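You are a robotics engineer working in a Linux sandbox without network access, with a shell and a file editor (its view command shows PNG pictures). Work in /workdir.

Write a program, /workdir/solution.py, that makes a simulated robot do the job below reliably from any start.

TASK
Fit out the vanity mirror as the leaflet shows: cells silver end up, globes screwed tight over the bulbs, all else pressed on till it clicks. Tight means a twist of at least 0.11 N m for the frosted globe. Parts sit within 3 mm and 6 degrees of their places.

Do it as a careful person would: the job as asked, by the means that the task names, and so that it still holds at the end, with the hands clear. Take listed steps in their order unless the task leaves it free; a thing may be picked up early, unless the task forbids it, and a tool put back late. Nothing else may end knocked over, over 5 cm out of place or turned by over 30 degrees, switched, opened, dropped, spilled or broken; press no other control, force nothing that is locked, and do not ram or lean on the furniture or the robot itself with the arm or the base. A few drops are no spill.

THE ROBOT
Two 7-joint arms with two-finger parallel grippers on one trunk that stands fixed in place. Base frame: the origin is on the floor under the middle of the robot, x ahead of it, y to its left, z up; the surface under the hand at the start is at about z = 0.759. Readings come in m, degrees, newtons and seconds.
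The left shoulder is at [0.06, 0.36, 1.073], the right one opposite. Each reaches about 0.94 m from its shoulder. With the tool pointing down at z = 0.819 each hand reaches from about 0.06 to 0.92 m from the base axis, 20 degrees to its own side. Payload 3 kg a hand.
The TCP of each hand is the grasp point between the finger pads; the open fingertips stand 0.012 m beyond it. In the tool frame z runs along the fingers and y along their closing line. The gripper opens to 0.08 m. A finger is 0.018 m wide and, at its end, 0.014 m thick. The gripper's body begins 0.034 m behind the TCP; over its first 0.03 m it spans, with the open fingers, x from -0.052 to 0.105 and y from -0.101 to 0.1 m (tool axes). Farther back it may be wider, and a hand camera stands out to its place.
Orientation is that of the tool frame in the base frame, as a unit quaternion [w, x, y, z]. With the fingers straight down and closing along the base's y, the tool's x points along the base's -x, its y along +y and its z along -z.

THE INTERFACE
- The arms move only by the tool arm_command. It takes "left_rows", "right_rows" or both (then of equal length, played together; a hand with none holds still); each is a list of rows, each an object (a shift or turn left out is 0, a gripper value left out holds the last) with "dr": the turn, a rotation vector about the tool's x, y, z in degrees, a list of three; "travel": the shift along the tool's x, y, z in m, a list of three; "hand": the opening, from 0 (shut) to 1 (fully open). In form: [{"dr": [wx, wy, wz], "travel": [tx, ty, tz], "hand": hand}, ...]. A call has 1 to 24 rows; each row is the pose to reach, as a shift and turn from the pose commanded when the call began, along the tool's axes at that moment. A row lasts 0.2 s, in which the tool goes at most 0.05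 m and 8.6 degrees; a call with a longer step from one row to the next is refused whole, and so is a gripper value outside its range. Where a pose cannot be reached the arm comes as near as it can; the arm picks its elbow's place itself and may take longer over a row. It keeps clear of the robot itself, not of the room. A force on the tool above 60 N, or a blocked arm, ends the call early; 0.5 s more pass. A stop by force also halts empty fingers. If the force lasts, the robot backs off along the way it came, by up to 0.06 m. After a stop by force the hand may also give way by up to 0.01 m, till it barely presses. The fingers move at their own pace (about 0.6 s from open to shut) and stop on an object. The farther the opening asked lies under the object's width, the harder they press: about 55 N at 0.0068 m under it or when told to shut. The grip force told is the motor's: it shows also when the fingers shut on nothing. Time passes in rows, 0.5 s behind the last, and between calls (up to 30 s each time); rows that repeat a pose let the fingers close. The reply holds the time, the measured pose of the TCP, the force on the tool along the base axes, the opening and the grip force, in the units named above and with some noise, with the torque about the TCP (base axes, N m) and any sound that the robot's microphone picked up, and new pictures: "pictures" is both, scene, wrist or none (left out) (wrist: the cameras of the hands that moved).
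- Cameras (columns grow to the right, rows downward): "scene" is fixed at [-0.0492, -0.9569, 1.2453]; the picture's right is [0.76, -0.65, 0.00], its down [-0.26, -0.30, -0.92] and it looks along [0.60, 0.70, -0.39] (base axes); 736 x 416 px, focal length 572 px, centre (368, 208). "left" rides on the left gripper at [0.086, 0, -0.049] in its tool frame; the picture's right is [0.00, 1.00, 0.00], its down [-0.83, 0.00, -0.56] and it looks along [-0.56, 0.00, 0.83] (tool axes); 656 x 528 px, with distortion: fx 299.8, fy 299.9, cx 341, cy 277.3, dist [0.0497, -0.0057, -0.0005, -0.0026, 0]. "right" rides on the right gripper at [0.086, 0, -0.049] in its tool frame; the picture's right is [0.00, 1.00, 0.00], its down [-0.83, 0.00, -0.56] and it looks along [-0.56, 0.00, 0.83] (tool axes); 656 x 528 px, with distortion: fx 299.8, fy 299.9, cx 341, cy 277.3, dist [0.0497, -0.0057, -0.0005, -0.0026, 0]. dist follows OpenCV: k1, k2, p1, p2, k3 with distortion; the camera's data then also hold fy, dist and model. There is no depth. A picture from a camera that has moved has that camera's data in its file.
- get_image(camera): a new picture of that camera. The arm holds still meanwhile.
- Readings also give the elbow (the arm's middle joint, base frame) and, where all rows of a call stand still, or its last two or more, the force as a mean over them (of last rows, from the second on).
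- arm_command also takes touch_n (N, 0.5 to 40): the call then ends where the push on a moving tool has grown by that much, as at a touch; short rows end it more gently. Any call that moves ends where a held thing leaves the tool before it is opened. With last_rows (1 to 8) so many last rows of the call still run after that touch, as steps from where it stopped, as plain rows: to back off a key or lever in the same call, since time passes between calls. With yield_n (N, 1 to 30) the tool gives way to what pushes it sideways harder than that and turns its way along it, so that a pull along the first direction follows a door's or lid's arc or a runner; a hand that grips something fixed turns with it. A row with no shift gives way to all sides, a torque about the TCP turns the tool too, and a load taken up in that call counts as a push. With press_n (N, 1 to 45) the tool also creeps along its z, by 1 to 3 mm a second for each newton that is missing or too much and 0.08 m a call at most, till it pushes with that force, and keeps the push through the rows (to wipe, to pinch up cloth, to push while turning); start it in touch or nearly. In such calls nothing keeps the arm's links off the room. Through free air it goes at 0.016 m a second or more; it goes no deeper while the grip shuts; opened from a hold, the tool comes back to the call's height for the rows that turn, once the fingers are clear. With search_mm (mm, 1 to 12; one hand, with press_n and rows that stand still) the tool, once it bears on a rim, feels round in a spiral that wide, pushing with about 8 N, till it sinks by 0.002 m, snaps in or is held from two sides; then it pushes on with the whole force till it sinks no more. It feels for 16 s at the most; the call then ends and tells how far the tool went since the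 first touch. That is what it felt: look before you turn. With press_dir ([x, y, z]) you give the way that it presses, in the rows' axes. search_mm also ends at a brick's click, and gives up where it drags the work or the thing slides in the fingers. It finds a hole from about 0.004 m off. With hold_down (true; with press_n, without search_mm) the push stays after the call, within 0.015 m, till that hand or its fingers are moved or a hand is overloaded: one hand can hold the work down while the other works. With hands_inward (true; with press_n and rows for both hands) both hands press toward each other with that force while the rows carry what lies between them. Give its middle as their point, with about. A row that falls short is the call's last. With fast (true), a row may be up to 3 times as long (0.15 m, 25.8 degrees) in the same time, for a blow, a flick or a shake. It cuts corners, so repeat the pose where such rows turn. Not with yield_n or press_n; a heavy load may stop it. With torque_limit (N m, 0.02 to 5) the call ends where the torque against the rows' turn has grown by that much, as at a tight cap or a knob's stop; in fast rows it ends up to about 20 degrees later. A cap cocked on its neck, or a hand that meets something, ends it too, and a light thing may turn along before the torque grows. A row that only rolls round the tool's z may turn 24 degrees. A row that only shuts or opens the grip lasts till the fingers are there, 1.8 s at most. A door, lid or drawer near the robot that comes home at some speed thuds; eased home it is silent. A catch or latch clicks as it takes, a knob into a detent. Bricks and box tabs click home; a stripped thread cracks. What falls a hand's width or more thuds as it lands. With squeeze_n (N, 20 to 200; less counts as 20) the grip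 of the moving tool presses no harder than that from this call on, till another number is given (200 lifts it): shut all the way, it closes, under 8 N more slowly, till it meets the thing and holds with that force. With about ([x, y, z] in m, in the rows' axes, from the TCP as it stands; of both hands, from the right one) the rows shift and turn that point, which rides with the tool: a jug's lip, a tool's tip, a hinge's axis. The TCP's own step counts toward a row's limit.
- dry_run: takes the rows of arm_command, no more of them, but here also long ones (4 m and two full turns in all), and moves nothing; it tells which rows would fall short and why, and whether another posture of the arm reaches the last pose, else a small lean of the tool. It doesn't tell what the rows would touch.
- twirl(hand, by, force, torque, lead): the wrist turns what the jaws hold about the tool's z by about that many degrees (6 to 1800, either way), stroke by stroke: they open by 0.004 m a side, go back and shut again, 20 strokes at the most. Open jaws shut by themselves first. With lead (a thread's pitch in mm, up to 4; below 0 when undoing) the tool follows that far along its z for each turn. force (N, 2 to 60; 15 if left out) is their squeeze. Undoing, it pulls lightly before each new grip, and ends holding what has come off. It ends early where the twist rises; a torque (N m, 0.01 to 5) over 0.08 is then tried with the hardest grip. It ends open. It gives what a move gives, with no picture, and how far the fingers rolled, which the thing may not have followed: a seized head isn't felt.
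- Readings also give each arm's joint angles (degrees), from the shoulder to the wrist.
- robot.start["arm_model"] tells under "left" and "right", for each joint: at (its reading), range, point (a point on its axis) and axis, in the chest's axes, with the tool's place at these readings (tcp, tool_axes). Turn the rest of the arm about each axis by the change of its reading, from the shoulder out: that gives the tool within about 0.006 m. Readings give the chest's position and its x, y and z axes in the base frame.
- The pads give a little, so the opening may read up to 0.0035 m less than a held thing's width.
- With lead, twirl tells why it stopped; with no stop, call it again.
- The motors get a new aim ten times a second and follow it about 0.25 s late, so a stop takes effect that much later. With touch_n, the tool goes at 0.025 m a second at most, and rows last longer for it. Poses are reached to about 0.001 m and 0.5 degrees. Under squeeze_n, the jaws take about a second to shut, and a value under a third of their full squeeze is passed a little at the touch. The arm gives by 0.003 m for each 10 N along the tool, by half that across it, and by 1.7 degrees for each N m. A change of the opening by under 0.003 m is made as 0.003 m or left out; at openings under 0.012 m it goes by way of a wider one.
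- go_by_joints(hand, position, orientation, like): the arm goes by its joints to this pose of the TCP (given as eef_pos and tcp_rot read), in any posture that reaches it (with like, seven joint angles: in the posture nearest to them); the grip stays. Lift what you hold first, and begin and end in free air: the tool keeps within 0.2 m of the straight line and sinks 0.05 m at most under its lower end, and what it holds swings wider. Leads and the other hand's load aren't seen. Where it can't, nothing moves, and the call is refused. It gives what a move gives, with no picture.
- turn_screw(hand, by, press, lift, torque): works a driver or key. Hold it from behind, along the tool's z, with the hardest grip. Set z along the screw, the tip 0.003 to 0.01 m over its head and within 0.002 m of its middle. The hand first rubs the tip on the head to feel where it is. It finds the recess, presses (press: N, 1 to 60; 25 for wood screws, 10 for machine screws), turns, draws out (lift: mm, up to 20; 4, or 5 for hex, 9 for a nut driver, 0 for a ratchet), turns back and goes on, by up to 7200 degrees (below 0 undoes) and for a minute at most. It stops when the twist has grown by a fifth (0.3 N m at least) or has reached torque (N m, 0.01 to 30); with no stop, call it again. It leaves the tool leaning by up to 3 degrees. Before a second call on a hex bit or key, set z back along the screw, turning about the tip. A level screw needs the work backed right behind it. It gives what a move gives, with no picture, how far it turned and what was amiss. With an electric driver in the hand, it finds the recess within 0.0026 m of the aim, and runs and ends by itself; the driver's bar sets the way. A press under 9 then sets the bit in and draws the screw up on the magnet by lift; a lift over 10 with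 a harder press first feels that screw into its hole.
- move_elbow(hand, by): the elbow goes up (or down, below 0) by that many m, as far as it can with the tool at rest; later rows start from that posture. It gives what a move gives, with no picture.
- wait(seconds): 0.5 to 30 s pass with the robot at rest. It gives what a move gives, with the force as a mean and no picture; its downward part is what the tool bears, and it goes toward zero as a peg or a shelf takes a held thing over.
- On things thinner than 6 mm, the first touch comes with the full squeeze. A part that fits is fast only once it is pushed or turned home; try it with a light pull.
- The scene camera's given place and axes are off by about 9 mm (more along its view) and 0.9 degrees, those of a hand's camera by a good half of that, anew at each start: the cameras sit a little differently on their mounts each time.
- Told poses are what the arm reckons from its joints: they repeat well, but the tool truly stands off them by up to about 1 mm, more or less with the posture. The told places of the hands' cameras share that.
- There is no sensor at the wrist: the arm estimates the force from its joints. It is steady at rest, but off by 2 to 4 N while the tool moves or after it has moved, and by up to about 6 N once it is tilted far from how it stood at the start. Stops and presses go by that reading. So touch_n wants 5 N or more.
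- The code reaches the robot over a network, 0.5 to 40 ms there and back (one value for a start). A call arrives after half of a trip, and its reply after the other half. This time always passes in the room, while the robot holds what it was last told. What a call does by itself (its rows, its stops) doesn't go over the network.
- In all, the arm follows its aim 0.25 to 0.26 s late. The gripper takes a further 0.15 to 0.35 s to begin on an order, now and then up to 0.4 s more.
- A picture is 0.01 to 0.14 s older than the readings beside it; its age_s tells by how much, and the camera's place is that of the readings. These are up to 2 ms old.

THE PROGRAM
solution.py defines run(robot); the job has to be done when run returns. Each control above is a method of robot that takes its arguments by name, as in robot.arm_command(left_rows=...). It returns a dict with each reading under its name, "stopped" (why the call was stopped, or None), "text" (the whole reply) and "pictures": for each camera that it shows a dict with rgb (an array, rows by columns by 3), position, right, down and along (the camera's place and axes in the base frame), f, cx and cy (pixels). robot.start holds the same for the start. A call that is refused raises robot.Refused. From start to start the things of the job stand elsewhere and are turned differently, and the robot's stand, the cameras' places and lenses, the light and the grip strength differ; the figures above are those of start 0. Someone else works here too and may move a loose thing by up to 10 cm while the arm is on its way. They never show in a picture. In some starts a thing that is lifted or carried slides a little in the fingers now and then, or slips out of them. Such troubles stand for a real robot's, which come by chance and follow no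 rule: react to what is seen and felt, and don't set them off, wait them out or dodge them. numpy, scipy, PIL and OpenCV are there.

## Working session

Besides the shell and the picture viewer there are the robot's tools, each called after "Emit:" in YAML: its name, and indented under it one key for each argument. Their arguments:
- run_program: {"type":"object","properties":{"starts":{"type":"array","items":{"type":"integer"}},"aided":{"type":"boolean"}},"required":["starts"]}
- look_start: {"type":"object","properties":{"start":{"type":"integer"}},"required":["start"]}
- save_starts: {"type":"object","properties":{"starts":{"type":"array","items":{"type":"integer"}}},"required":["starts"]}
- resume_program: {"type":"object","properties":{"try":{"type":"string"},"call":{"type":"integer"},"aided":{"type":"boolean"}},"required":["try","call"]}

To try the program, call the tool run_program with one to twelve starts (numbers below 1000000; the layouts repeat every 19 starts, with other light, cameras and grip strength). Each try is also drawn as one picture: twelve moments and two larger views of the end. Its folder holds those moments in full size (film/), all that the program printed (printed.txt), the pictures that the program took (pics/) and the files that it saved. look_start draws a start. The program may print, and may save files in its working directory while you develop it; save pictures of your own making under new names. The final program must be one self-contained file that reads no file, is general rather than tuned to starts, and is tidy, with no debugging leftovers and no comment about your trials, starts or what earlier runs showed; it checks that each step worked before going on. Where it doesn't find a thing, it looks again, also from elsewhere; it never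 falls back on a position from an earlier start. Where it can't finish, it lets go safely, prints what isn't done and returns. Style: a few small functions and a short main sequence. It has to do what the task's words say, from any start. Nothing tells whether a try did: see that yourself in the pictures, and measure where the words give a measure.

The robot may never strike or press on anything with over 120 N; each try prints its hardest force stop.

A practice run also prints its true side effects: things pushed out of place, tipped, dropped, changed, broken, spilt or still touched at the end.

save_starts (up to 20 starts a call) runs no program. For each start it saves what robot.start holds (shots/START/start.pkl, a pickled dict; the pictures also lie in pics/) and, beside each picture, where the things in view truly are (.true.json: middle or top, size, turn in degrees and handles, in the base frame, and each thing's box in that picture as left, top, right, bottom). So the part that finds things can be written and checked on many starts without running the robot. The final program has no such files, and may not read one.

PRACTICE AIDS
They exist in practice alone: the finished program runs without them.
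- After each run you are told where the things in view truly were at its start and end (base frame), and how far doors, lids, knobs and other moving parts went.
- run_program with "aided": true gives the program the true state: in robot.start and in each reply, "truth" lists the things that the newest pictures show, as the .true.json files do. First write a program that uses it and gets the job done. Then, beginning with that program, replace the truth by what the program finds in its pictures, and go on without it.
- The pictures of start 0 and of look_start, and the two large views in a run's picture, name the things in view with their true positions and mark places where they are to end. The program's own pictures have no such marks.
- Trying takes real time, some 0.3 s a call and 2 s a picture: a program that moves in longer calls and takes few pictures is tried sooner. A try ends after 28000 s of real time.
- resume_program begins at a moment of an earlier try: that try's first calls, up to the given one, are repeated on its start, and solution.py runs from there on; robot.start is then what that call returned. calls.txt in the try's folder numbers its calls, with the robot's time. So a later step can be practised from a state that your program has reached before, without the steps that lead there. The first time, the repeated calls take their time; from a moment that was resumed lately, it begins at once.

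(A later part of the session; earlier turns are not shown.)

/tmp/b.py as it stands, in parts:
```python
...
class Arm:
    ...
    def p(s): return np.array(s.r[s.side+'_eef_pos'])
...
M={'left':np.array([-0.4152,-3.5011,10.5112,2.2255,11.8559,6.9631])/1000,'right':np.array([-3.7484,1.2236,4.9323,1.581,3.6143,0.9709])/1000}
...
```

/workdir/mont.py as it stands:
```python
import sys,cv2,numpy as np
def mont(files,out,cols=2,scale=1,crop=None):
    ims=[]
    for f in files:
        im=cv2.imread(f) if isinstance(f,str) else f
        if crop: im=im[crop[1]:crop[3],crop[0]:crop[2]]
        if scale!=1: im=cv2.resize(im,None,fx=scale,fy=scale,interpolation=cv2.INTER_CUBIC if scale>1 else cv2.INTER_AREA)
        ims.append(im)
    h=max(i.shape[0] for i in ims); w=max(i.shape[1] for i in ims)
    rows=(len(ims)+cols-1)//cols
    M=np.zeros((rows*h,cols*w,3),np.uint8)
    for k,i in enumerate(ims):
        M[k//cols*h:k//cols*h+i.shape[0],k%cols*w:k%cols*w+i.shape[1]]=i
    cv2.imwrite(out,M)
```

```bash
cd /workdir && tail -30 runs/010_start0/calls.txt; python -c "
import pickle
S=pickle.load(open('shots/0/start.pkl','rb'))
print(S.keys()); print(S['text'][:3000]); print(S['arm_model'])"
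```

```text
320 442.5 s arm_command
321 442.5 s get_image
322 445.6 s arm_command
323 446.3 s arm_command
324 447.0 s arm_command
325 450.9 s arm_command
326 457.7 s twirl
327 460.4 s arm_command
328 468.4 s twirl
329 471.1 s arm_command
330 479.5 s twirl
331 482.0 s arm_command
332 490.3 s twirl
333 493.0 s arm_command
334 501.3 s twirl
335 503.8 s arm_command
336 512.1 s twirl
337 512.1 s get_image
338 514.7 s arm_command
339 531.4 s twirl
340 531.5 s get_image
341 532.6 s arm_command
342 546.8 s twirl
343 546.8 s get_image
344 547.6 s arm_command
345 561.8 s twirl
346 561.8 s get_image
347 562.6 s arm_command
348 564.1 s arm_command
349 564.1 s get_image
dict_keys(['stopped', 'text', 't', 'left_eef_pos', 'left_tcp_rot', 'left_contact_force', 'left_wrist_torque', 'left_grip_width', 'left_finger_force', 'left_joint angles', 'left_elbow', 'right_eef_pos', 'right_tcp_rot', 'right_contact_force', 'right_wrist_torque', 'right_grip_width', 'right_finger_force', 'right_joint angles', 'right_elbow', 'chest position', 'chest axes', 'pictures', 'arm_model'])
t: 0.0
left_eef_pos: [0.5522, 0.1459, 1.0469]
left_tcp_rot: [0.001, -0.001, 1.0, 0.0]
left_contact_force: [0.0, 0.0, 0.0]
left_wrist_torque: [0.0, 0.0, 0.0]
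left_grip_width: 0.0799
left_finger_force: 0.0
left_joint angles: [16.7, -0.4, 6.9, 122.8, 0.0, 57.6, 23.6]
left_elbow: [0.133, 0.3278, 1.39]
right_eef_pos: [0.5054, -0.2402, 1.0998]
right_tcp_rot: [0.0, 0.0, 1.0, 0.0]
right_contact_force: [0.0, 0.0, 0.0]
right_wrist_torque: [0.0, 0.0, 0.0]
right_grip_width: 0.0799
right_finger_force: 0.1
right_joint angles: [5.9, -16.3, 8.5, 131.9, 2.7, 64.3, 12.9]
right_elbow: [0.049, -0.3489, 1.399]
chest position: [0.0001, 0.0002, 1.0731]
chest axes: [[1.0, 0.0002, 0.0], [-0.0002, 1.0, 0.0], [0.0, 0.0, 1.0]]
{'left': {'at': [16.65, -0.44, 6.88, 122.76, 0.03, 57.62, 23.58], 'range': [[-164.0, 164.0], [-99.0, 99.0], [-164.0, 164.0], [6.0, 174.0], [-164.0, 164.0], [-33.0, 179.0], [-209.0, 119.0]], 'point': [[0.06, 0.36, 0.0], [0.06, 0.36, 0.0], [0.0577, 0.3607, 0.316], [0.1333, 0.3278, 0.3166], [0.4713, 0.1807, 0.181], [0.4713, 0.1807, 0.181], [0.5521, 0.1456, 0.0741]], 'axis': [[0.0, 0.0, -1.0], [0.2865, 0.9581, 0.0], [0.0074, -0.0022, -1.0], [0.3992, 0.9169, 0.0009], [-0.775, 0.3369, 0.5347], [0.3989, 0.917, 0.0005], [-0.0011, -0.0001, 1.0]], 'slides': [False, False, False, False, False, False, False], 'tcp': [0.5523, 0.1457, -0.0259], 'tool_axes': [[-1.0, -0.0012, -0.0011], [-0.0012, 1.0, 0.0001], [0.0011, 0.0001, -1.0]]}, 'right': {'at': [5.89, -16.29, 8.51, 131.9, 2.66, 64.26, 12.91], 'range': [[-164.0, 164.0], [-99.0, 99.0], [-164.0, 164.0], [6.0, 174.0], [-164.0, 164.0], [-33.0, 179.0], [-209.0, 119.0]], 'point': [[0.06, -0.36, 0.0], [0.06, -0.36, 0.0], [-0.0282, -0.3691, 0.3033], [0.0485, -0.3489, 0.3262], [0.4196, -0.2599, 0.2336], [0.4196, -0.2599, 0.2336], [0.5054, -0.2402, 0.1266]], 'axis': [[0.0, 0.0, 1.0], [-0.1027, 0.9947, 0.0], [-0.2791, -0.0288, 0.9598], [-0.2428, 0.9692, -0.0415], [0.8779, 0.2013, -0.4344], [-0.2234, 0.9747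, 0.0003], [-0.0003, 0.0002, -1.0]], 'slides': [False, False, False, False, False, False, False], 'tcp': [0.5053, -0.2402, 0.0266], 'tool_axes': [[-1.0, 0.0, 0.0003], [0.0, 1.0, 0.0002], [-0.0003, 0.0002, -1.0]]}}
```

```bash
cd /workdir && python - <<'E'
import pickle,cv2,numpy as np
from mont import mont
ims=[]
for s in (5,):
    S=pickle.load(open('shots/%d/start.pkl'%s,'rb'))
    for c in ('scene','right','left'): ims.append(S['pictures'][c]['rgb'][...,::-1])
sh=pickle.load(open('runs/010_start0/shots.pkl','rb'))
print([(p['side'],p['tag']) for p in sh])
ims+= [p['rgb'][...,::-1] for p in sh if p['tag'] in('see','got2')]
mont(ims,'v/a.png',2,1)
E
```

```text
[('left', 'see'), ('left', 'see2'), ('left', 'at'), ('left', 'got'), ('left', 'got2'), ('left', 'over'), ('left', 'after'), ('left', 'held'), ('left', 'over'), ('left', 'tw'), ('left', 'tw'), ('left', 'tw'), ('left', 'tw'), ('left', 'after'), ('right', 'pre'), ('right', 'held'), ('right', 'hold'), ('right', 'at'), ('right', 'got2')]
```

View /workdir/v/a.png

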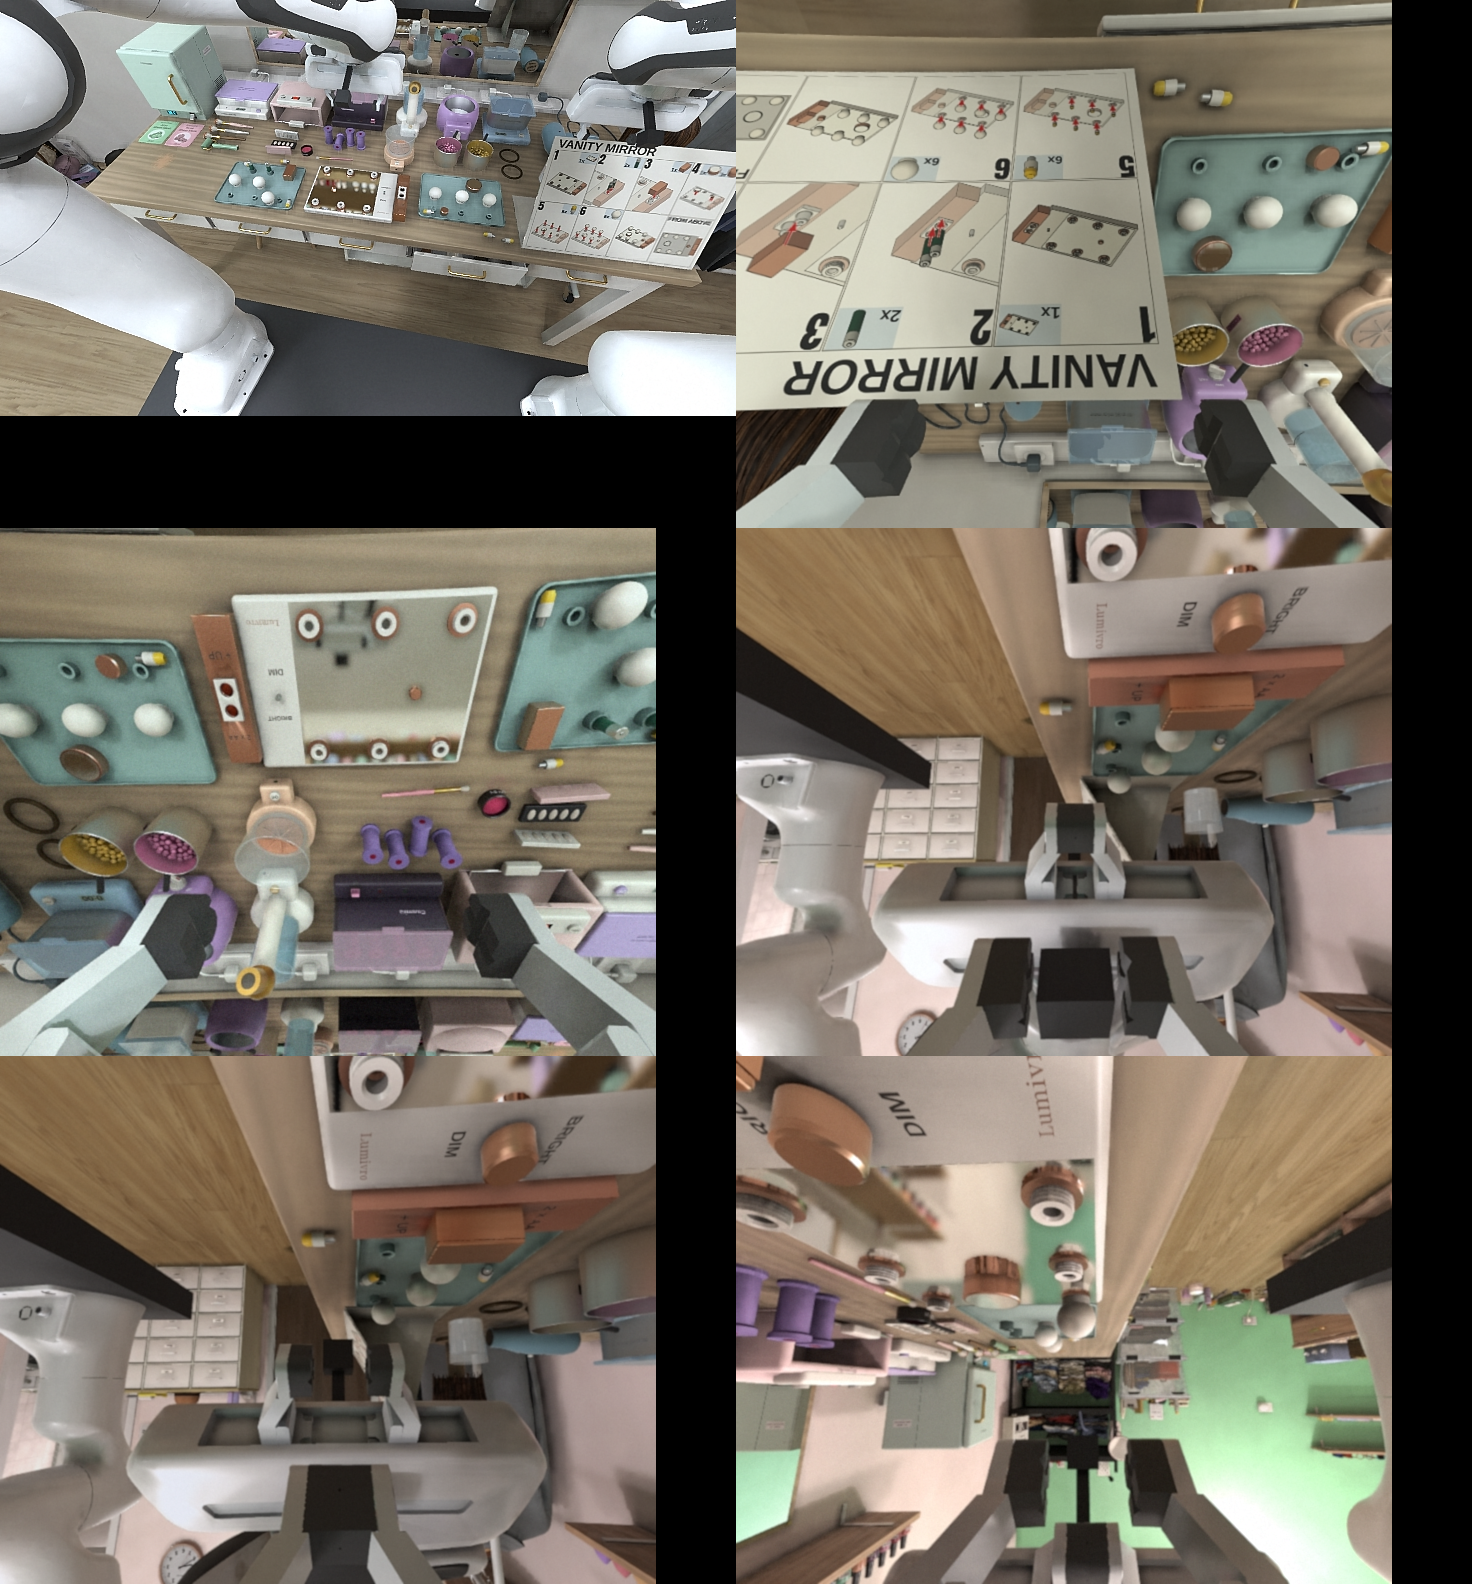

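```bash
cd /workdir && python - <<'E'
import pickle,cv2,numpy as np
np.set_printoptions(precision=3,suppress=True)
S=pickle.load(open('shots/5/start.pkl','rb')); P=S['pictures']
def ray(c,u,v):
    p=P[c]; K=np.array([[p['f'],0,p['cx']],[0,p.get('fy',p['f']),p['cy']],[0,0,1]]); n=cv2.undistortPoints(np.array([[[u,v]]],float),K,np.array(p.get('dist',np.zeros(5)))).ravel()
    d=n[0]*np.array(p['right'])+n[1]*np.array(p['down'])+np.array(p['along']); return np.array(p['position']),d/np.linalg.norm(d)
def tri(*o):
    A=np.zeros((3,3));b=np.zeros(3)
    for x in o:
        c,d=ray(*x); M=np.eye(3)-np.outer(d,d); A+=M;b+=M@c
    return np.linalg.solve(A,b)
print('leaflet top',tri(('scene',556,137),('right',447,400)),'bottom',tri(('scene',520,247),('right',399,69)))
print('steamer nozzle',tri(('left',256,452),('right',655,486)))
print('pot yellow',tri(('left',93,322),('right',470,338)),'pink',tri(('left',167,321),('right',530,338)))
print('jar',tri(('left',273,330),('scene',399,145)))
E
```

```text
leaflet top [ 0.575 -0.309  1.04 ] bottom [ 0.429 -0.31   0.785]
steamer nozzle [0.881 0.047 0.934]
pot yellow [ 0.738 -0.182  0.821] pink [ 0.747 -0.09   0.81 ]
jar [0.732 0.071 0.839]
```

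```bash
cd /workdir && cat shots/5/pics/000_left.json; echo; grep -n -i -B14 -A4 "snap" runs/007_start0/printed.txt | cut -c1-220 | head -70; cat dev/e4.py
```

```text
{"position": [0.4393, 0.1646, 1.1412], "right": [0.0001, 1.0, -0.0006], "down": [0.8269, 0.0003, 0.5623], "along": [0.5623, -0.0006, -0.8269], "f": 299.8, "cx": 341.0, "cy": 277.3, "fy": 299.9, "dist": [0.0497, -0.0057, -0.0005, -0.0026, 0], "model": "radial", "age_s": 0.097}
def run(robot):
    L, Rr = Arm(robot,'left'), Arm(robot,'right'); R=down(3.18)
    L.go([0.45,0.4,1.0]); Rr.r=L.r
    pick(Rr,[0.546,-0.198,0.778],R,0.04)
    Rr.go(W(0,-120,90),R); track(Rr.look('over')); fine(Rr,W(0,-120,20),R); show(Rr)
    Rr.cmd([{'travel':[0,0,0.002*k]} for k in range(1,12)],touch_n=6); show(Rr,'touch')
    Rr.cmd([{}]*8,press_n=40); show(Rr,'press')
    Rr.cmd([{}]*8,press_n=40); show(Rr,'press')
    Rr.grip(0.04); Rr.go(W(0,-120,90),R); Rr.look('after'); tr(Rr,'knob')
    pick(Rr,[0.669,-0.2,0.778],R,0.065)
    Rr.go(W(0,39,90),R); track(Rr.look('over')); fine(Rr,W(0,39,16),R); show(Rr)
    Rr.cmd([{'travel':[0,0,0.002*k]} for k in range(1,12)],touch_n=6); show(Rr,'touch')
    Rr.cmd([{}]*3,press_n=40,search_mm=4); show(Rr,'search')
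    Rr.grip(0.06); Rr.go(W(0,39,90),R); Rr.look('after'); tr(Rr,'magn')
    Rr.go([0.4,-0.25,1.0]); L.r=Rr.r
    pick(L,[0.509,0.367,0.792],R,0.03)
    L.go(W(-69,78,90),R); track(L.look('over')); fine(L,W(-69,78,32),R); show(L)
    L.cmd([{'travel':[0,0,0.002*k]} for k in range(1,12)],touch_n=6); show(L,'touch')
    descend(L,0.02,0.0015,42)
    L.grip(0.03); L.go(W(-69,78,90),R); L.look('after'); tr(L,'bulb')
    pick(L,[0.561,0.37,0.788],R,0.055)
    L.go(W(-69,78,90),R); track(L.look('over')); fine(L,W(-69,78,50),R); show(L); L.look('above')
    L.cmd([{'travel':[0,0,0.002*k]} for k in range(1,24)],touch_n=6); show(L,'touch'); L.look('on')
    for k in range(6):
        L.r=robot.twirl(hand='left',by=180,force=20,lead=2.0,torque=0.15); show(L,'twirl'); L.info(); L.look('tw'); tr(L,'globe')
    L.go(W(-69,78,90),R); L.look('after')
    pickle.dump(L.shots+Rr.shots, open('shots.pkl','wb'))
```

```bash
cd /workdir && grep -n -i -B14 -A4 "snap" runs/006_start0/printed.txt | cut -c1-240 | head -60; cat dev/e3.py | head -30; grep -n -i -B10 -A2 "snap" runs/009_start0/printed.txt | cut -c1-200 | head -60
```

```text
79-  z 33.7 dF [-0.8  0.   0.3] w 0.0299 []
80-  z 31.5 dF [-0.9 -0.4  0.5] w 0.0299 []
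81-  z 29.4 dF [-1.2  0.2  0.7] w 0.0299 []
82-  z 27.3 dF [-1.1  0.6  0.8] w 0.0299 []
83-  z 25.3 dF [-0.9  1.1  0.3] w 0.0299 []
84-  z 24.8 dF [-1.6  1.4  1.4] w 0.0299 []
85-  z 24.6 dF [-3.1  2.8  6.8] w 0.0299 []
86-  z 24.6 dF [-3.5  3.2  8.6] w 0.0299 []
87-  z 24.5 dF [-5.3  2.3 12.1] w 0.0299 []
88-  z 24.4 dF [-6.8  4.  16.3] w 0.0299 []
89-  z 24.0 dF [-7.4  6.3 22.1] w 0.0299 []
90-  z 23.6 dF [-6.8  5.  23.9] w 0.0299 []
91-  z 23.2 dF [-6.9  5.2 25.3] w 0.0299 []
92-STOP stopped in row 3 (left hand): the force on the tool passed its limit at 78 N (the readings are from after the stop); the commanded pose is now the measured one
93:  z 17.8 dF [-1.8  0.2 -1.9] w 0.0299 ['heard: snap', 'stops so far: 1, the hardest at 78 N', 'stopped in row 3 (left hand): the force on the tool passed its limit at 78 N (the readings are from after the stop); the commanded pose is now
94-[{'name': 'battery cover', 'centre': [0.59, 0.007, 0.805], 'size': [0.03, 0.053, 0.024], 'yaw': -87.0, 'tilt': 0, 'foot_top_z': [0.793, 0.817]}]
O=np.array([0.57967,0.18102,0.79217]); FR=rot('z',3.18)
def W(x,y,z): return O+FR@np.array([x,y,z])/1000
def extra(r): return [l for l in r['text'].split('\n') if not l.startswith(('left','right','chest','t:'))]
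def fine(a,p,R=None):
    a.go(p,R); a.cmd([{}]); a.go(p,R); 
def descend(a,dist,step=0.002,lim=30):
    F0=a.F
    for k in range(int(dist/step)):
        a.cmd([{'travel':[0,0,step]},{'travel':[0,0,step]},{'travel':[0,0,step]}]); print('  z %.1f'%((a.p[2]-O[2])*1000),'dF',a.F-F0,'w',a.w,extra(a.r))
        if (a.F-F0)[2]>lim or a.r['stopped']: break
def pick(a,p,R,w,sq=None):
    a.go(np.array([p[0],p[1],0.90]),R,hand=w/0.08); fine(a,np.array(p)+[0,0,0.03],R); a.go(p,R,step=0.02)
    a.grip(0,**({'squeeze_n':sq} if sq else {})); a.info('gripped'); a.go(np.array([p[0],p[1],0.90]),R); a.info('lifted'); a.look('held')
def run(robot):
    L, Rr = Arm(robot,'left'), Arm(robot,'right')
    Rr.go([0.40,-0.35,1.1]); R=down(3.18)
    L.go(W(-40,-120,30),R,hand=0); L.go(W(-40,-120,8),R); L.info()
    descend(L,0.012,0.001,10)
    L.go(W(-40,-120,100),R)
    pick(L,[0.598,0.43,0.810],R,0.04)
    L.go(W(11.5,-173.6,100),R); fine(L,W(11.5,-173.6,7+46+5),R); L.look('above'); L.info()
    descend(L,0.07,0.003,35); L.look('in')
    L.grip(0.03); L.info(); print(extra(L.r)); L.go(W(11.5,-173.6,100),R); L.look('after')
    print([t for t in L.r['truth'] if 'cell' in t['name']])
    pick(L,[0.48,0.555,0.810],R,0.04)
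    L.go(W(-11.5,-173.6,100),R); fine(L,W(-11.5,-173.6,7+46+5),R); L.info()
    L.cmd([{'travel':[0,0,0.005*k]} for k in range(1,12)],touch_n=8); L.info(); print(L.r['text'])
    L.cmd([{}]*8,press_n=30); L.info(); print(extra(L.r))
    L.grip(0.03); L.go(W(11.5,-173.6,100),R); L.look('after')
    print([t for t in L.r['truth'] if 'cell' in t['name']])
1:snapped z 18.3 xy [-69.0002  78.2805] F [-5.1 -0.3  7.1] T [0.36, -0.12, -0.01] w 0.0112 55.0 t 209.5 ['heard: snap', 'stops so far: 1, the hardest at 78 N']
2-[([0.581, 0.139, 0.779], -86.0, 0)]
3-open16 z 18.3 xy [-69.1063  78.1869] F [-1.5 -1.6 -2.6] T [0.17, -0.1, -0.01] w 0.016 0.1 t 211.0 ['stops so far: 1, the hardest at 78 N']
```

```bash
mkdir -p /workdir/src && cd /workdir && cat > dev/g0.py <<'E'
import numpy as np, cv2, pickle
from scipy.spatial.transform import Rotation
MM=0.001
def turn(axis, degrees):
    return Rotation.from_rotvec(np.radians(degrees) * np.eye(3)['xyz'.index(axis)]).as_matrix()
def attitude(yaw, tilt=0.0, roll=0.0):
    return turn('z', yaw) @ np.diag([-1.0, 1.0, -1.0]) @ turn('y', tilt) @ turn('x', roll)
ST={}; SH=[]
class Arm:
    def __init__(s, robot, side): s.robot,s.side=robot,side; s.angles=np.zeros(3)
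    @property
    def p(s): return np.array(ST[s.side+'_eef_pos'])
    @property
    def R(s): return Rotation.from_quat(np.roll(ST[s.side+'_tcp_rot'],-1)).as_matrix()
    def send(s, rows, **kw):
        r=s.robot.arm_command(**{s.side+'_rows':rows},**kw); ST.update(r)
        ex=[l for l in r['text'].split('\n') if not l.startswith(('left','right','chest','t:'))]
        if ex: print(s.side,ex)
    def go(s,p,angles,hand=None):
        p0,a0=s.p,s.angles; a1=np.array([*angles,0,0][:3],float)
        n=int(max(1,np.ceil(np.linalg.norm(p-p0)/0.045),np.ceil(np.abs(a1-a0).sum()/8)))
        path=[(p0+(p-p0)*k/n,attitude(*(a0+(a1-a0)*k/n))) for k in range(1,n+1)]; path+=path[-1:]
        for i in range(0,len(path),20):
            q,R=s.p,s.R
            rows=[{'travel':((x-q)@R).tolist(),'dr':Rotation.from_matrix(R.T@A).as_rotvec(degrees=True).tolist()} for x,A in path[i:i+20]]
            if hand is not None: rows[0]['hand']=hand/0.08
            s.send(rows)
        s.angles=a1
        e=np.linalg.norm(s.p-p)
        if e>0.002: print('short',s.side,p,angles,e)
    def look(s,tag):
        r=s.robot.get_image(camera=s.side); pic=dict(r['pictures'][s.side])
        pic.update(p=s.p,R=s.R,w=ST[s.side+'_grip_width'],tag=tag,side=s.side,truth=r.get('truth'),q=ST[s.side+'_joint angles']); SH.append(pic)
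        for t in r.get('truth') or []: ST['all'][(t['name'],tuple(np.round(t['centre'],2)))]=t
    def aim(s,pt,dist,angles,tag,hand=None,up=0):
        R=attitude(*angles); p=pt-R@(np.array([0.086,0,-0.049])+np.array([-0.5624,0,0.8269])*dist)
        s.go(p,angles,hand); s.look(tag)
def run(robot):
    ST.update(robot.start); ST['all']={}
    L,R=Arm(robot,'left'),Arm(robot,'right')
    fr=[t for t in robot.start['truth'] if 'frame' in t['name']][0]; y=fr['yaw']+90; Z=turn('z',y)
    O=np.array([*fr['centre'][:2],fr['foot_top_z'][0]])+Z@[0,0.041,0]
    W=lambda *a:O+Z@np.array(a)*MM
    R.go(np.r_[R.p[:2],1.12],[0]); R.go(np.array([0.4,-0.3,1.12]),[0])
    L.go(np.array([0.52,0.2,1.05]),[0,20]); L.look('over')
    L.aim(W(0,-30,33),0.26,[y,25],'cal')
    L.aim(W(0,-30,33),0.22,[y-75,10],'cal',0.04)
    L.aim(W(0,-30,33),0.20,[y,-5],'cal',0.0)
    L.aim(W(0,-30,33),0.22,[y+70,10],'cal',0.0)
    L.aim(W(0,-60,33),0.24,[y,20,20],'cal',0.08)
    L.aim(W(30,230,0),0.28,[y,25],'tray')
    L.aim(W(30,370,0),0.28,[y,25],'tray')
    L.aim(W(10,300,0),0.28,[y,5],'tray')
    for name in ('cell','cover','bulb','globe'):
        c=[t for t in ST['all'].values() if name in t['name'] and t['centre'][1]>O[1] and np.hypot(t['centre'][0]-0.06,t['centre'][1]-0.36)<0.77]
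        if c:
            p=np.array(c[0]['centre']); L.go(np.r_[p[:2],O[2]+0.09],[y]); L.look('near '+name); L.go(np.r_[p[:2],O[2]+0.09],[y-60]); L.look('near '+name)
    L.go(np.array([0.4,0.5,1.05]),[0])
    R.go(np.r_[W(-40,-330,0)[:2],1.12],[y,25]); R.look('high')
    R.go(np.r_[W(-40,-200,0)[:2],1.12],[y+20,20]); R.look('high')
    R.aim(W(0,-90,33),0.25,[y+80,5],'cal',0.04)
    R.aim(W(0,-110,33),0.23,[y+130,10],'cal',0.0)
    R.aim(W(0,-110,33),0.22,[y+30,5,0],'cal',0.0)
    R.aim(W(0,-130,33),0.25,[y+60,25],'cal',0.08)
    R.aim(W(30,-230,0),0.28,[y,25],'tray')
    R.aim(W(30,-330,0),0.28,[y,25],'tray')
    R.aim(W(10,-290,0),0.28,[y,5],'tray')
    for name in ('knob','magni','bulb','globe'):
        c=[t for t in ST['all'].values() if name in t['name'] and -0.33<((np.array(t['centre'])-O)@Z)[1]<0 and np.hypot(t['centre'][0]-0.06,t['centre'][1]+0.36)<0.77]
        if c:
            p=np.array(c[0]['centre']); R.go(np.r_[p[:2],O[2]+0.11],[y]); R.look('near '+name)
    r=robot.dry_run(right_rows=[{'travel':[-0.2,0,0]},{'travel':[-0.6,0,0]}]); print({k:v for k,v in r.items() if k!='pictures'})
    r=robot.dry_run(right_rows=[{'travel':[0.05,0,0]}]); print({k:v for k,v in r.items() if k!='pictures'})
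    pickle.dump(SH,open('shots.pkl','wb'))
E
cp dev/g0.py solution.py
```

```text
(no output)
```

Emit:
run_program:
  starts: [20,24,23]
  aided: true

```text
start 20: the program ran to its end; ended at 68 s after 63 calls; force stops 0; side effects: none; picture: runs/011_start20/film.png
truly, at the start (base frame, m): vanity mirror frame middle [0.538, 0.188, 0.774], turned -80.0 degrees; battery cell middle [0.532, 0.592, 0.784], turned -158.0 degrees; battery cell middle [0.541, 0.478, 0.784], turned -81.0 degrees; small bulb middle [0.414, 0.549, 0.774], turned -81.0 degrees; small bulb middle [0.465, -0.081, 0.76], turned -98.0 degrees; small bulb middle [0.435, 0.356, 0.765], turned 105.0 degrees; small bulb middle [0.534, 0.001, 0.76], turned -22.0 degrees; small bulb middle [0.586, 0.515, 0.76], turned -19.0 degrees; small bulb middle [0.517, -0.088, 0.765], turned -148.0 degrees; frosted globe middle [0.465, 0.557, 0.779], turned -81.0 degrees; frosted globe middle [0.566, -0.055, 0.779], turned -81.0 degrees; frosted globe middle [0.478, 0.478, 0.779], turned -81.0 degrees; frosted globe middle [0.648, -0.098, 0.779], turned 101.0 degrees; frosted globe middle [0.491, 0.399, 0.779], turned -81.0 degrees; frosted globe middle [0.484, -0.189, 0.774], turned 152.0 degrees; battery cover middle [0.552, 0.409, 0.771], turned -81.0 degrees
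truly, at the end (base frame, m): vanity mirror frame middle [0.538, 0.188, 0.774], turned -80.0 degrees; battery cell middle [0.532, 0.592, 0.784], turned -158.0 degrees; battery cell middle [0.541, 0.478, 0.784], turned -81.0 degrees; small bulb middle [0.414, 0.549, 0.774], turned -81.0 degrees; small bulb middle [0.465, -0.081, 0.76], turned -98.0 degrees; small bulb middle [0.435, 0.356, 0.765], turned 105.0 degrees; small bulb middle [0.534, 0.001, 0.76], turned -22.0 degrees; small bulb middle [0.586, 0.515, 0.76], turned -19.0 degrees; small bulb middle [0.517, -0.088, 0.765], turned -148.0 degrees; frosted globe middle [0.465, 0.557, 0.779], turned -81.0 degrees; frosted globe middle [0.566, -0.055, 0.779], turned -81.0 degrees; frosted globe middle [0.478, 0.478, 0.779], turned -81.0 degrees; frosted globe middle [0.648, -0.098, 0.779], turned 101.0 degrees; frosted globe middle [0.491, 0.399, 0.779], turned -81.0 degrees; frosted globe middle [0.484, -0.189, 0.774], turned 152.0 degrees; battery cover middle [0.552, 0.409, 0.771], turned -81.0 degrees
ze': [0.03, 0.053, 0.024], 'yaw': -81.0, 'tilt': 0, 'foot_top_z': [0.759, 0.783]}]}
{'stopped': None, 'text': 'every row is in reach', 'every row is in reach': '', 'truth': [{'name': 'vanity mirror frame', 'centre': [0.538, 0.188, 0.774], 'size': [0.302, 0.19, 0.04], 'yaw': -80.0, 'tilt': 0, 'foot_top_z': [0.754, 0.794]}, {'name': 'battery cell', 'centre': [0.532, 0.592, 0.784], 'size': [0.014, 0.014, 0.05], 'yaw': -158.0, 'tilt': 0, 'foot_top_z': [0.759, 0.809]}, {'name': 'battery cell', 'centre': [0.541, 0.478, 0.784], 'size': [0.014, 0.014, 0.05], 'yaw': -81.0, 'tilt': 0, 'foot_top_z': [0.759, 0.809]}, {'name': 'small bulb', 'centre': [0.414, 0.549, 0.774], 'size': [0.013, 0.013, 0.031], 'yaw': -81.0, 'tilt':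 0, 'foot_top_z': [0.759, 0.79]}, {'name': 'small bulb', 'centre': [0.465, -0.081, 0.76], 'size': [0.013, 0.013, 0.031], 'yaw': -98.0, 'tilt': 90, 'foot_top_z': [0.751, 0.769]}, {'name': 'small bulb', 'centre': [0.435, 0.356, 0.765], 'size': [0.013, 0.013, 0.031], 'yaw': 105.0, 'tilt': 90, 'foot_top_z': [0.758, 0.773]}, {'name': 'small bulb', 'centre': [0.534, 0.001, 0.76], 'size': [0.013, 0.013, 0.031], 'yaw': -22.0, 'tilt': 90, 'foot_top_z': [0.754, 0.767]}, {'name': 'small bulb', 'centre': [0.586, 0.515, 0.76], 'size': [0.013, 0.013, 0.031], 'yaw': -19.0, 'tilt': 90, 'foot_top_z': [0.751, 0.769]}, {'name': 'small bulb', 'centre': [0.517, -0.088, 0.765], 'size': [0.013, 0.013, 0.031], 'yaw': -148.0, 'tilt': 90, 'foot_top_z': [0.759, 0.772]}, {'name': 'frosted globe', 'centre': [0.465, 0.557, 0.779], 'size': [0.036, 0.036, 0.039], 'yaw': -81.0, 'tilt': 0, 'foot_top_z': [0.759, 0.798]}, {'name': 'frosted globe', 'centre': [0.566, -0.055, 0.779], 'size': [0.036, 0.036, 0.039], 'yaw': -81.0, 'tilt': 0, 'foot_top_z': [0.759, 0.798]}, {'name': 'frosted globe', 'centre': [0.478, 0.478, 0.779], 'size': [0.036, 0.036, 0.039], 'yaw': -81.0, 'tilt': 0, 'foot_top_z': [0.759, 0.798]}, {'name': 'frosted globe', 'centre': [0.648, -0.098, 0.779], 'size': [0.036, 0.036, 0.039], 'yaw': 101.0, 'tilt': 0, 'foot_top_z': [0.759, 0.798]}, {'name': 'frosted globe', 'centre': [0.491, 0.399, 0.779], 'size': [0.036, 0.036, 0.039], 'yaw': -81.0, 'tilt': 0, 'foot_top_z': [0.759, 0.798]}, {'name': 'frosted globe', 'centre': [0.484, -0.189, 0.774], 'size': [0.036, 0.036, 0.039], 'yaw': 152.0, 'tilt': 0, 'foot_top_z': [0.754, 0.793]}, {'name': 'battery cover', 'centre': [0.552, 0.409, 0.771], 'size': [0.03, 0.053, 0.024], 'yaw': -81.0, 'tilt': 0, 'foot_top_z': [0.759, 0.783]}]}

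start 24: the program ran to its end; ended at 67 s after 63 calls; force stops 0; side effects: none; picture: runs/011_start24/film.png
truly, at the start (base frame, m): vanity mirror frame middle [0.541, 0.17, 0.775], turned -89.0 degrees; battery cell middle [0.577, 0.542, 0.785], turned -87.0 degrees; battery cell middle [0.58, 0.482, 0.785], turned -87.0 degrees; small bulb middle [0.449, -0.269, 0.761], turned -150.0 degrees; small bulb middle [0.463, 0.374, 0.766], turned -173.0 degrees; small bulb middle [0.507, -0.048, 0.766], turned 2.0 degrees; small bulb middle [0.641, 0.453, 0.761], turned 99.0 degrees; small bulb middle [0.458, -0.221, 0.761], turned 85.0 degrees; frosted globe middle [0.513, 0.569, 0.779], turned -87.0 degrees; frosted globe middle [0.571, -0.061, 0.779], turned -89.0 degrees; frosted globe middle [0.517, 0.489, 0.779], turned -87.0 degrees; frosted globe middle [0.573, -0.141, 0.779], turned -89.0 degrees; frosted globe middle [0.462, 0.436, 0.779], turned -170.0 degrees; frosted globe middle [0.574, -0.221, 0.779], turned -89.0 degrees; battery cover middle [0.583, 0.412, 0.772], turned -87.0 degrees; dimmer knob middle [0.515, -0.092, 0.768], turned -2.0 degrees
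truly, at the end (base frame, m): vanity mirror frame middle [0.541, 0.17, 0.775], turned -89.0 degrees; battery cell middle [0.577, 0.542, 0.785], turned -87.0 degrees; battery cell middle [0.58, 0.482, 0.785], turned -87.0 degrees; small bulb middle [0.6, 0.575, 0.766], turned -105.0 degrees; small bulb middle [0.449, -0.269, 0.761], turned -150.0 degrees; small bulb middle [0.463, 0.374, 0.766], turned -173.0 degrees; small bulb middle [0.507, -0.048, 0.766], turned 2.0 degrees; small bulb middle [0.641, 0.453, 0.761], turned 99.0 degrees; small bulb middle [0.458, -0.221, 0.761], turned 85.0 degrees; frosted globe middle [0.513, 0.569, 0.779], turned -87.0 degrees; frosted globe middle [0.571, -0.061, 0.779], turned -89.0 degrees; frosted globe middle [0.517, 0.489, 0.779], turned -87.0 degrees; frosted globe middle [0.573, -0.141, 0.779], turned -89.0 degrees; frosted globe middle [0.462, 0.436, 0.779], turned -170.0 degrees; frosted globe middle [0.574, -0.221, 0.779], turned -89.0 degrees; battery cover middle [0.583, 0.412, 0.772], turned -87.0 degrees
2, 0.772], 'size': [0.03, 0.053, 0.024], 'yaw': -87.0, 'tilt': 0, 'foot_top_z': [0.76, 0.784]}]}
{'stopped': None, 'text': 'every row is in reach', 'every row is in reach': '', 'truth': [{'name': 'vanity mirror frame', 'centre': [0.541, 0.17, 0.775], 'size': [0.302, 0.19, 0.04], 'yaw': -89.0, 'tilt': 0, 'foot_top_z': [0.755, 0.795]}, {'name': 'battery cell', 'centre': [0.577, 0.542, 0.785], 'size': [0.014, 0.014, 0.05], 'yaw': -87.0, 'tilt': 0, 'foot_top_z': [0.76, 0.81]}, {'name': 'battery cell', 'centre': [0.58, 0.482, 0.785], 'size': [0.014, 0.014, 0.05], 'yaw': -87.0, 'tilt': 0, 'foot_top_z': [0.76, 0.81]}, {'name': 'small bulb', 'centre': [0.6, 0.575, 0.766], 'size': [0.013, 0.013, 0.031], 'yaw': -105.0, 'tilt':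 90, 'foot_top_z': [0.76, 0.773]}, {'name': 'small bulb', 'centre': [0.449, -0.269, 0.761], 'size': [0.013, 0.013, 0.031], 'yaw': -150.0, 'tilt': 90, 'foot_top_z': [0.755, 0.768]}, {'name': 'small bulb', 'centre': [0.463, 0.374, 0.766], 'size': [0.013, 0.013, 0.031], 'yaw': -173.0, 'tilt': 90, 'foot_top_z': [0.76, 0.773]}, {'name': 'small bulb', 'centre': [0.507, -0.048, 0.766], 'size': [0.013, 0.013, 0.031], 'yaw': 2.0, 'tilt': 90, 'foot_top_z': [0.758, 0.774]}, {'name': 'small bulb', 'centre': [0.641, 0.453, 0.761], 'size': [0.013, 0.013, 0.031], 'yaw': 99.0, 'tilt': 90, 'foot_top_z': [0.755, 0.768]}, {'name': 'small bulb', 'centre': [0.458, -0.221, 0.761], 'size': [0.013, 0.013, 0.031], 'yaw': 85.0, 'tilt': 90, 'foot_top_z': [0.755, 0.768]}, {'name': 'frosted globe', 'centre': [0.513, 0.569, 0.779], 'size': [0.036, 0.036, 0.039], 'yaw': -87.0, 'tilt': 0, 'foot_top_z': [0.76, 0.799]}, {'name': 'frosted globe', 'centre': [0.571, -0.061, 0.779], 'size': [0.036, 0.036, 0.039], 'yaw': -89.0, 'tilt': 0, 'foot_top_z': [0.76, 0.799]}, {'name': 'frosted globe', 'centre': [0.517, 0.489, 0.779], 'size': [0.036, 0.036, 0.039], 'yaw': -87.0, 'tilt': 0, 'foot_top_z': [0.76, 0.799]}, {'name': 'frosted globe', 'centre': [0.573, -0.141, 0.779], 'size': [0.036, 0.036, 0.039], 'yaw': -89.0, 'tilt': 0, 'foot_top_z': [0.76, 0.799]}, {'name': 'frosted globe', 'centre': [0.462, 0.436, 0.779], 'size': [0.036, 0.036, 0.039], 'yaw': -170.0, 'tilt': 0, 'foot_top_z': [0.76, 0.799]}, {'name': 'frosted globe', 'centre': [0.574, -0.221, 0.779], 'size': [0.036, 0.036, 0.039], 'yaw': -89.0, 'tilt': 0, 'foot_top_z': [0.76, 0.799]}, {'name': 'battery cover', 'centre': [0.583, 0.412, 0.772], 'size': [0.03, 0.053, 0.024], 'yaw': -87.0, 'tilt': 0, 'foot_top_z': [0.76, 0.784]}]}

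start 23: the simulator could not run this start; take another
```

```bash
cd /workdir; cut -c1-900 runs/011_start20/printed.txt | sed 's/.truth.*//' ; python - <<'E'
import pickle
from mont import mont
sh=pickle.load(open('runs/011_start20/shots.pkl','rb'))
print([(i,p['side'],p['tag']) for i,p in enumerate(sh)])
mont([p['rgb'][...,::-1] for p in sh],'v/a.png',5,0.5)
E
```

```text
right ['head pan, tilt: [14.5, 50.2]']
right ['head pan, tilt: [14.5, 50.2]']
left ['head pan, tilt: [14.5, 50.2]']
left ['head pan, tilt: [14.5, 50.2]']
left ['head pan, tilt: [14.5, 50.2]']
left ['head pan, tilt: [14.5, 50.2]']
left ['head pan, tilt: [14.5, 50.2]']
left ['head pan, tilt: [14.5, 50.2]']
left ['head pan, tilt: [14.5, 50.2]']
left ['head pan, tilt: [14.5, 50.2]']
left ['head pan, tilt: [14.5, 50.2]']
left ['head pan, tilt: [14.5, 50.2]']
left ['head pan, tilt: [14.5, 50.2]']
left ['head pan, tilt: [14.5, 50.2]']
left ['head pan, tilt: [14.5, 50.2]']
left ['head pan, tilt: [14.5, 50.2]']
left ['head pan, tilt: [14.5, 50.2]']
left ['head pan, tilt: [14.5, 50.2]']
left ['head pan, tilt: [14.5, 50.2]']
left ['head pan, tilt: [14.5, 50.2]']
right ['head pan, tilt: [14.5, 50.2]']
right ['head pan, tilt: [14.5, 50.2]']
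right ['head pan, tilt: [14.5, 50.2]']
right ['head pan, tilt: [14.5, 50.2]']
right ['head pan, tilt: [14.5, 50.2]']
right ['head pan, tilt: [14.5, 50.2]']
right ['head pan, tilt: [14.5, 50.2]']
right ['head pan, tilt: [14.5, 50.2]']
right ['head pan, tilt: [14.5, 50.2]']
right ['head pan, tilt: [14.5, 50.2]']
right ['head pan, tilt: [14.5, 50.2]']
right ['head pan, tilt: [14.5, 50.2]']
{'stopped': None, 'text': 'right hand would fall short: row 2 (row 2: the arm is stretched; short by 0.373 m and 0.0 degrees; no clear posture reaches the last pose from here)', 'right hand would fall short': 'row 2 (row 2: the arm is stretched; short by 0.373 m and 0.0 degrees; no clear posture reaches the last pose from here)', 
{'stopped': None, 'text': 'every row is in reach', 'every row is in reach': '', 
[(0, 'left', 'over'), (1, 'left', 'cal'), (2, 'left', 'cal'), (3, 'left', 'cal'), (4, 'left', 'cal'), (5, 'left', 'cal'), (6, 'left', 'tray'), (7, 'left', 'tray'), (8, 'left', 'tray'), (9, 'left', 'near cell'), (10, 'left', 'near cell'), (11, 'left', 'near cover'), (12, 'left', 'near cover'), (13, 'left', 'near bulb'), (14, 'left', 'near bulb'), (15, 'left', 'near globe'), (16, 'left', 'near globe'), (17, 'right', 'high'), (18, 'right', 'high'), (19, 'right', 'cal'), (20, 'right', 'cal'), (21, 'right', 'cal'), (22, 'right', 'cal'), (23, 'right', 'tray'), (24, 'right', 'tray'), (25, 'right', 'tray'), (26, 'right', 'near knob'), (27, 'right', 'near bulb'), (28, 'right', 'near globe')]
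```

View /workdir/v/a.png

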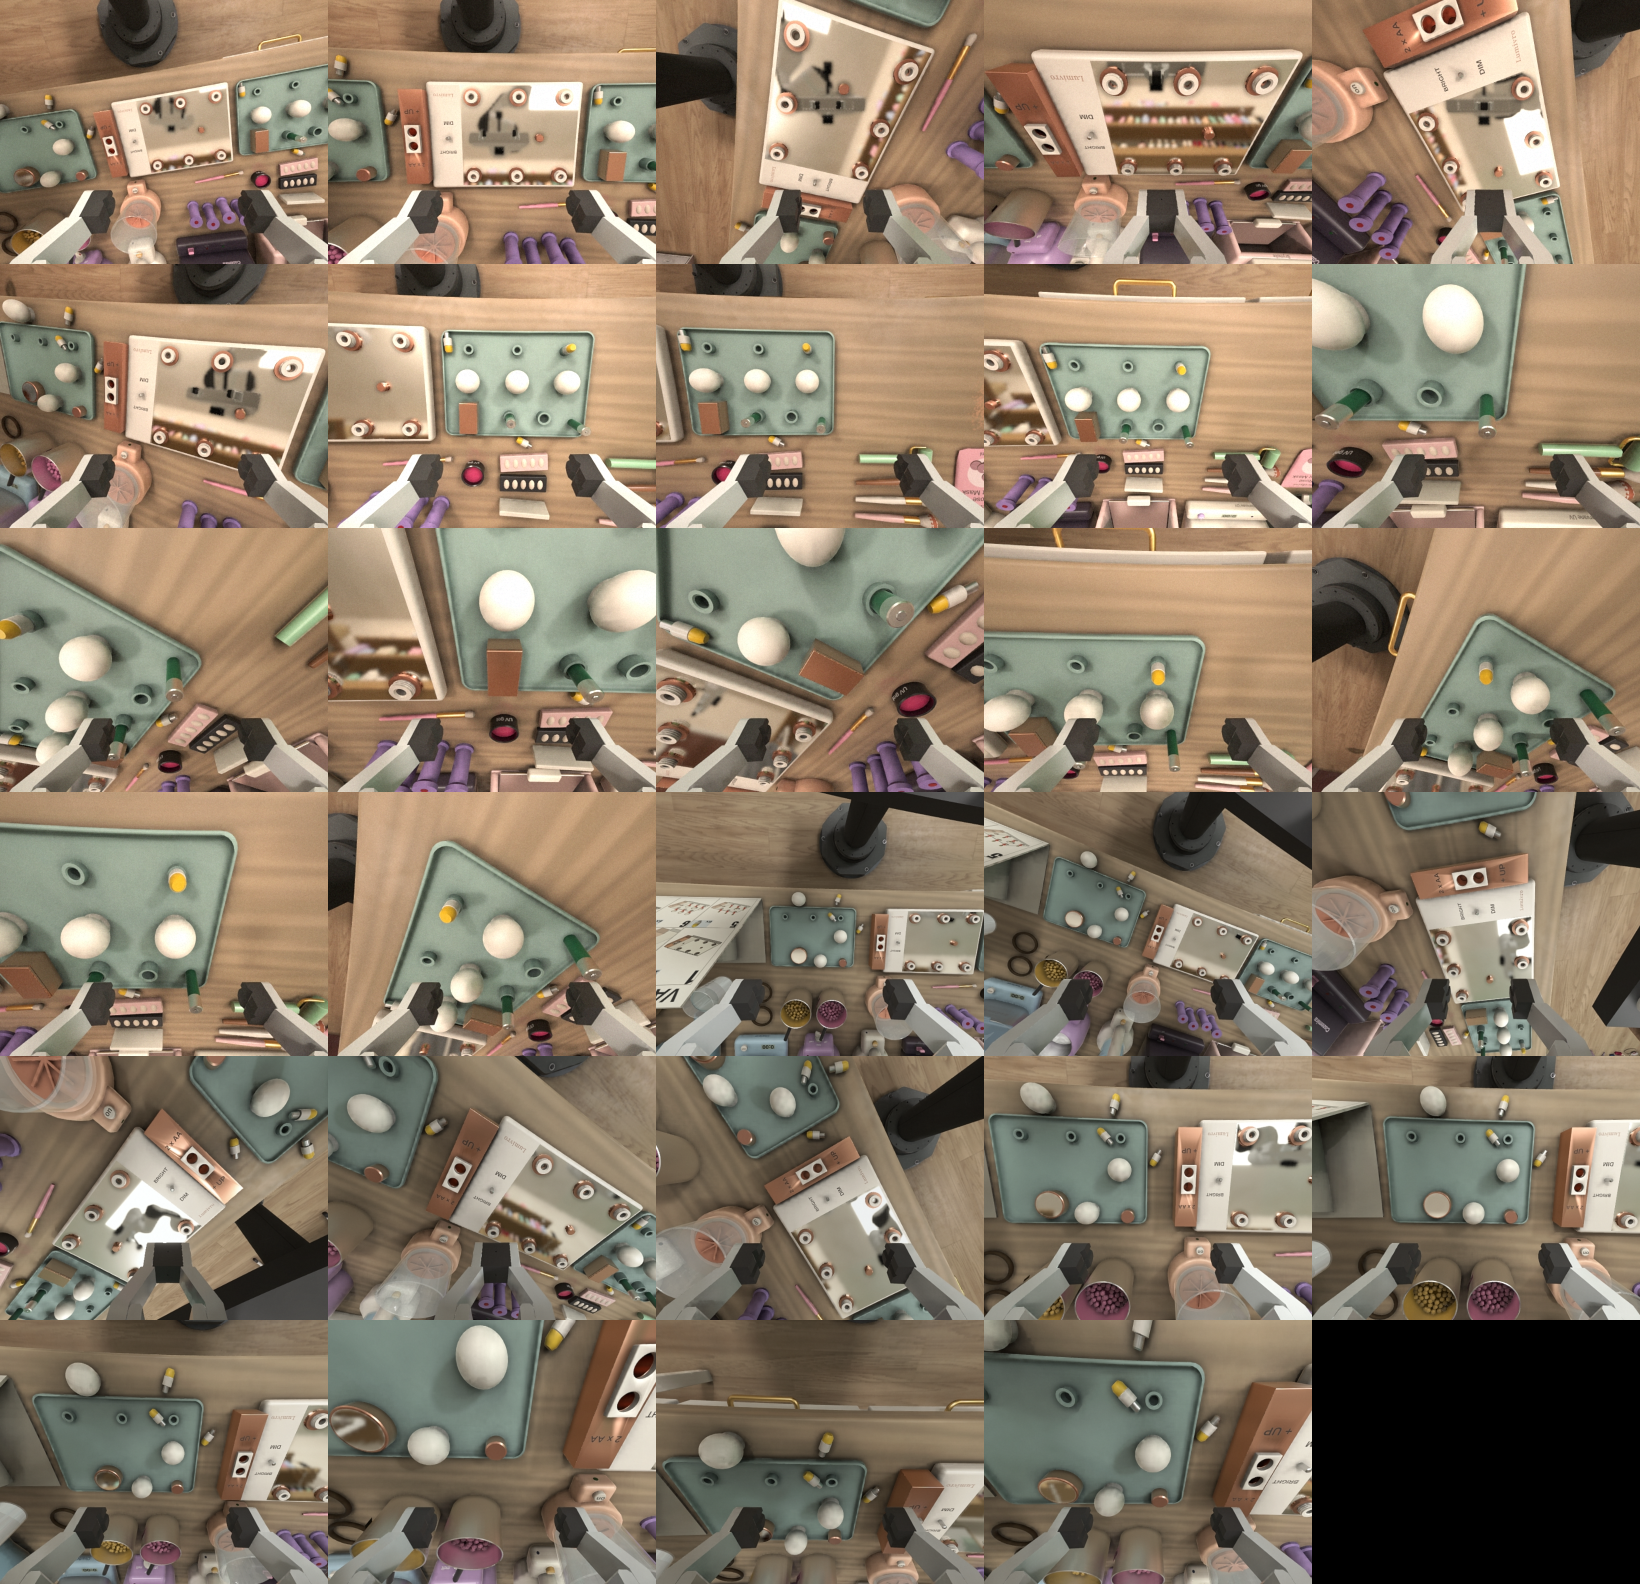

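```bash
cd /workdir && sed -i '/dry_run/d; /if ex: print/d' dev/g0.py && cp dev/g0.py solution.py
```

```text
(no output)
```

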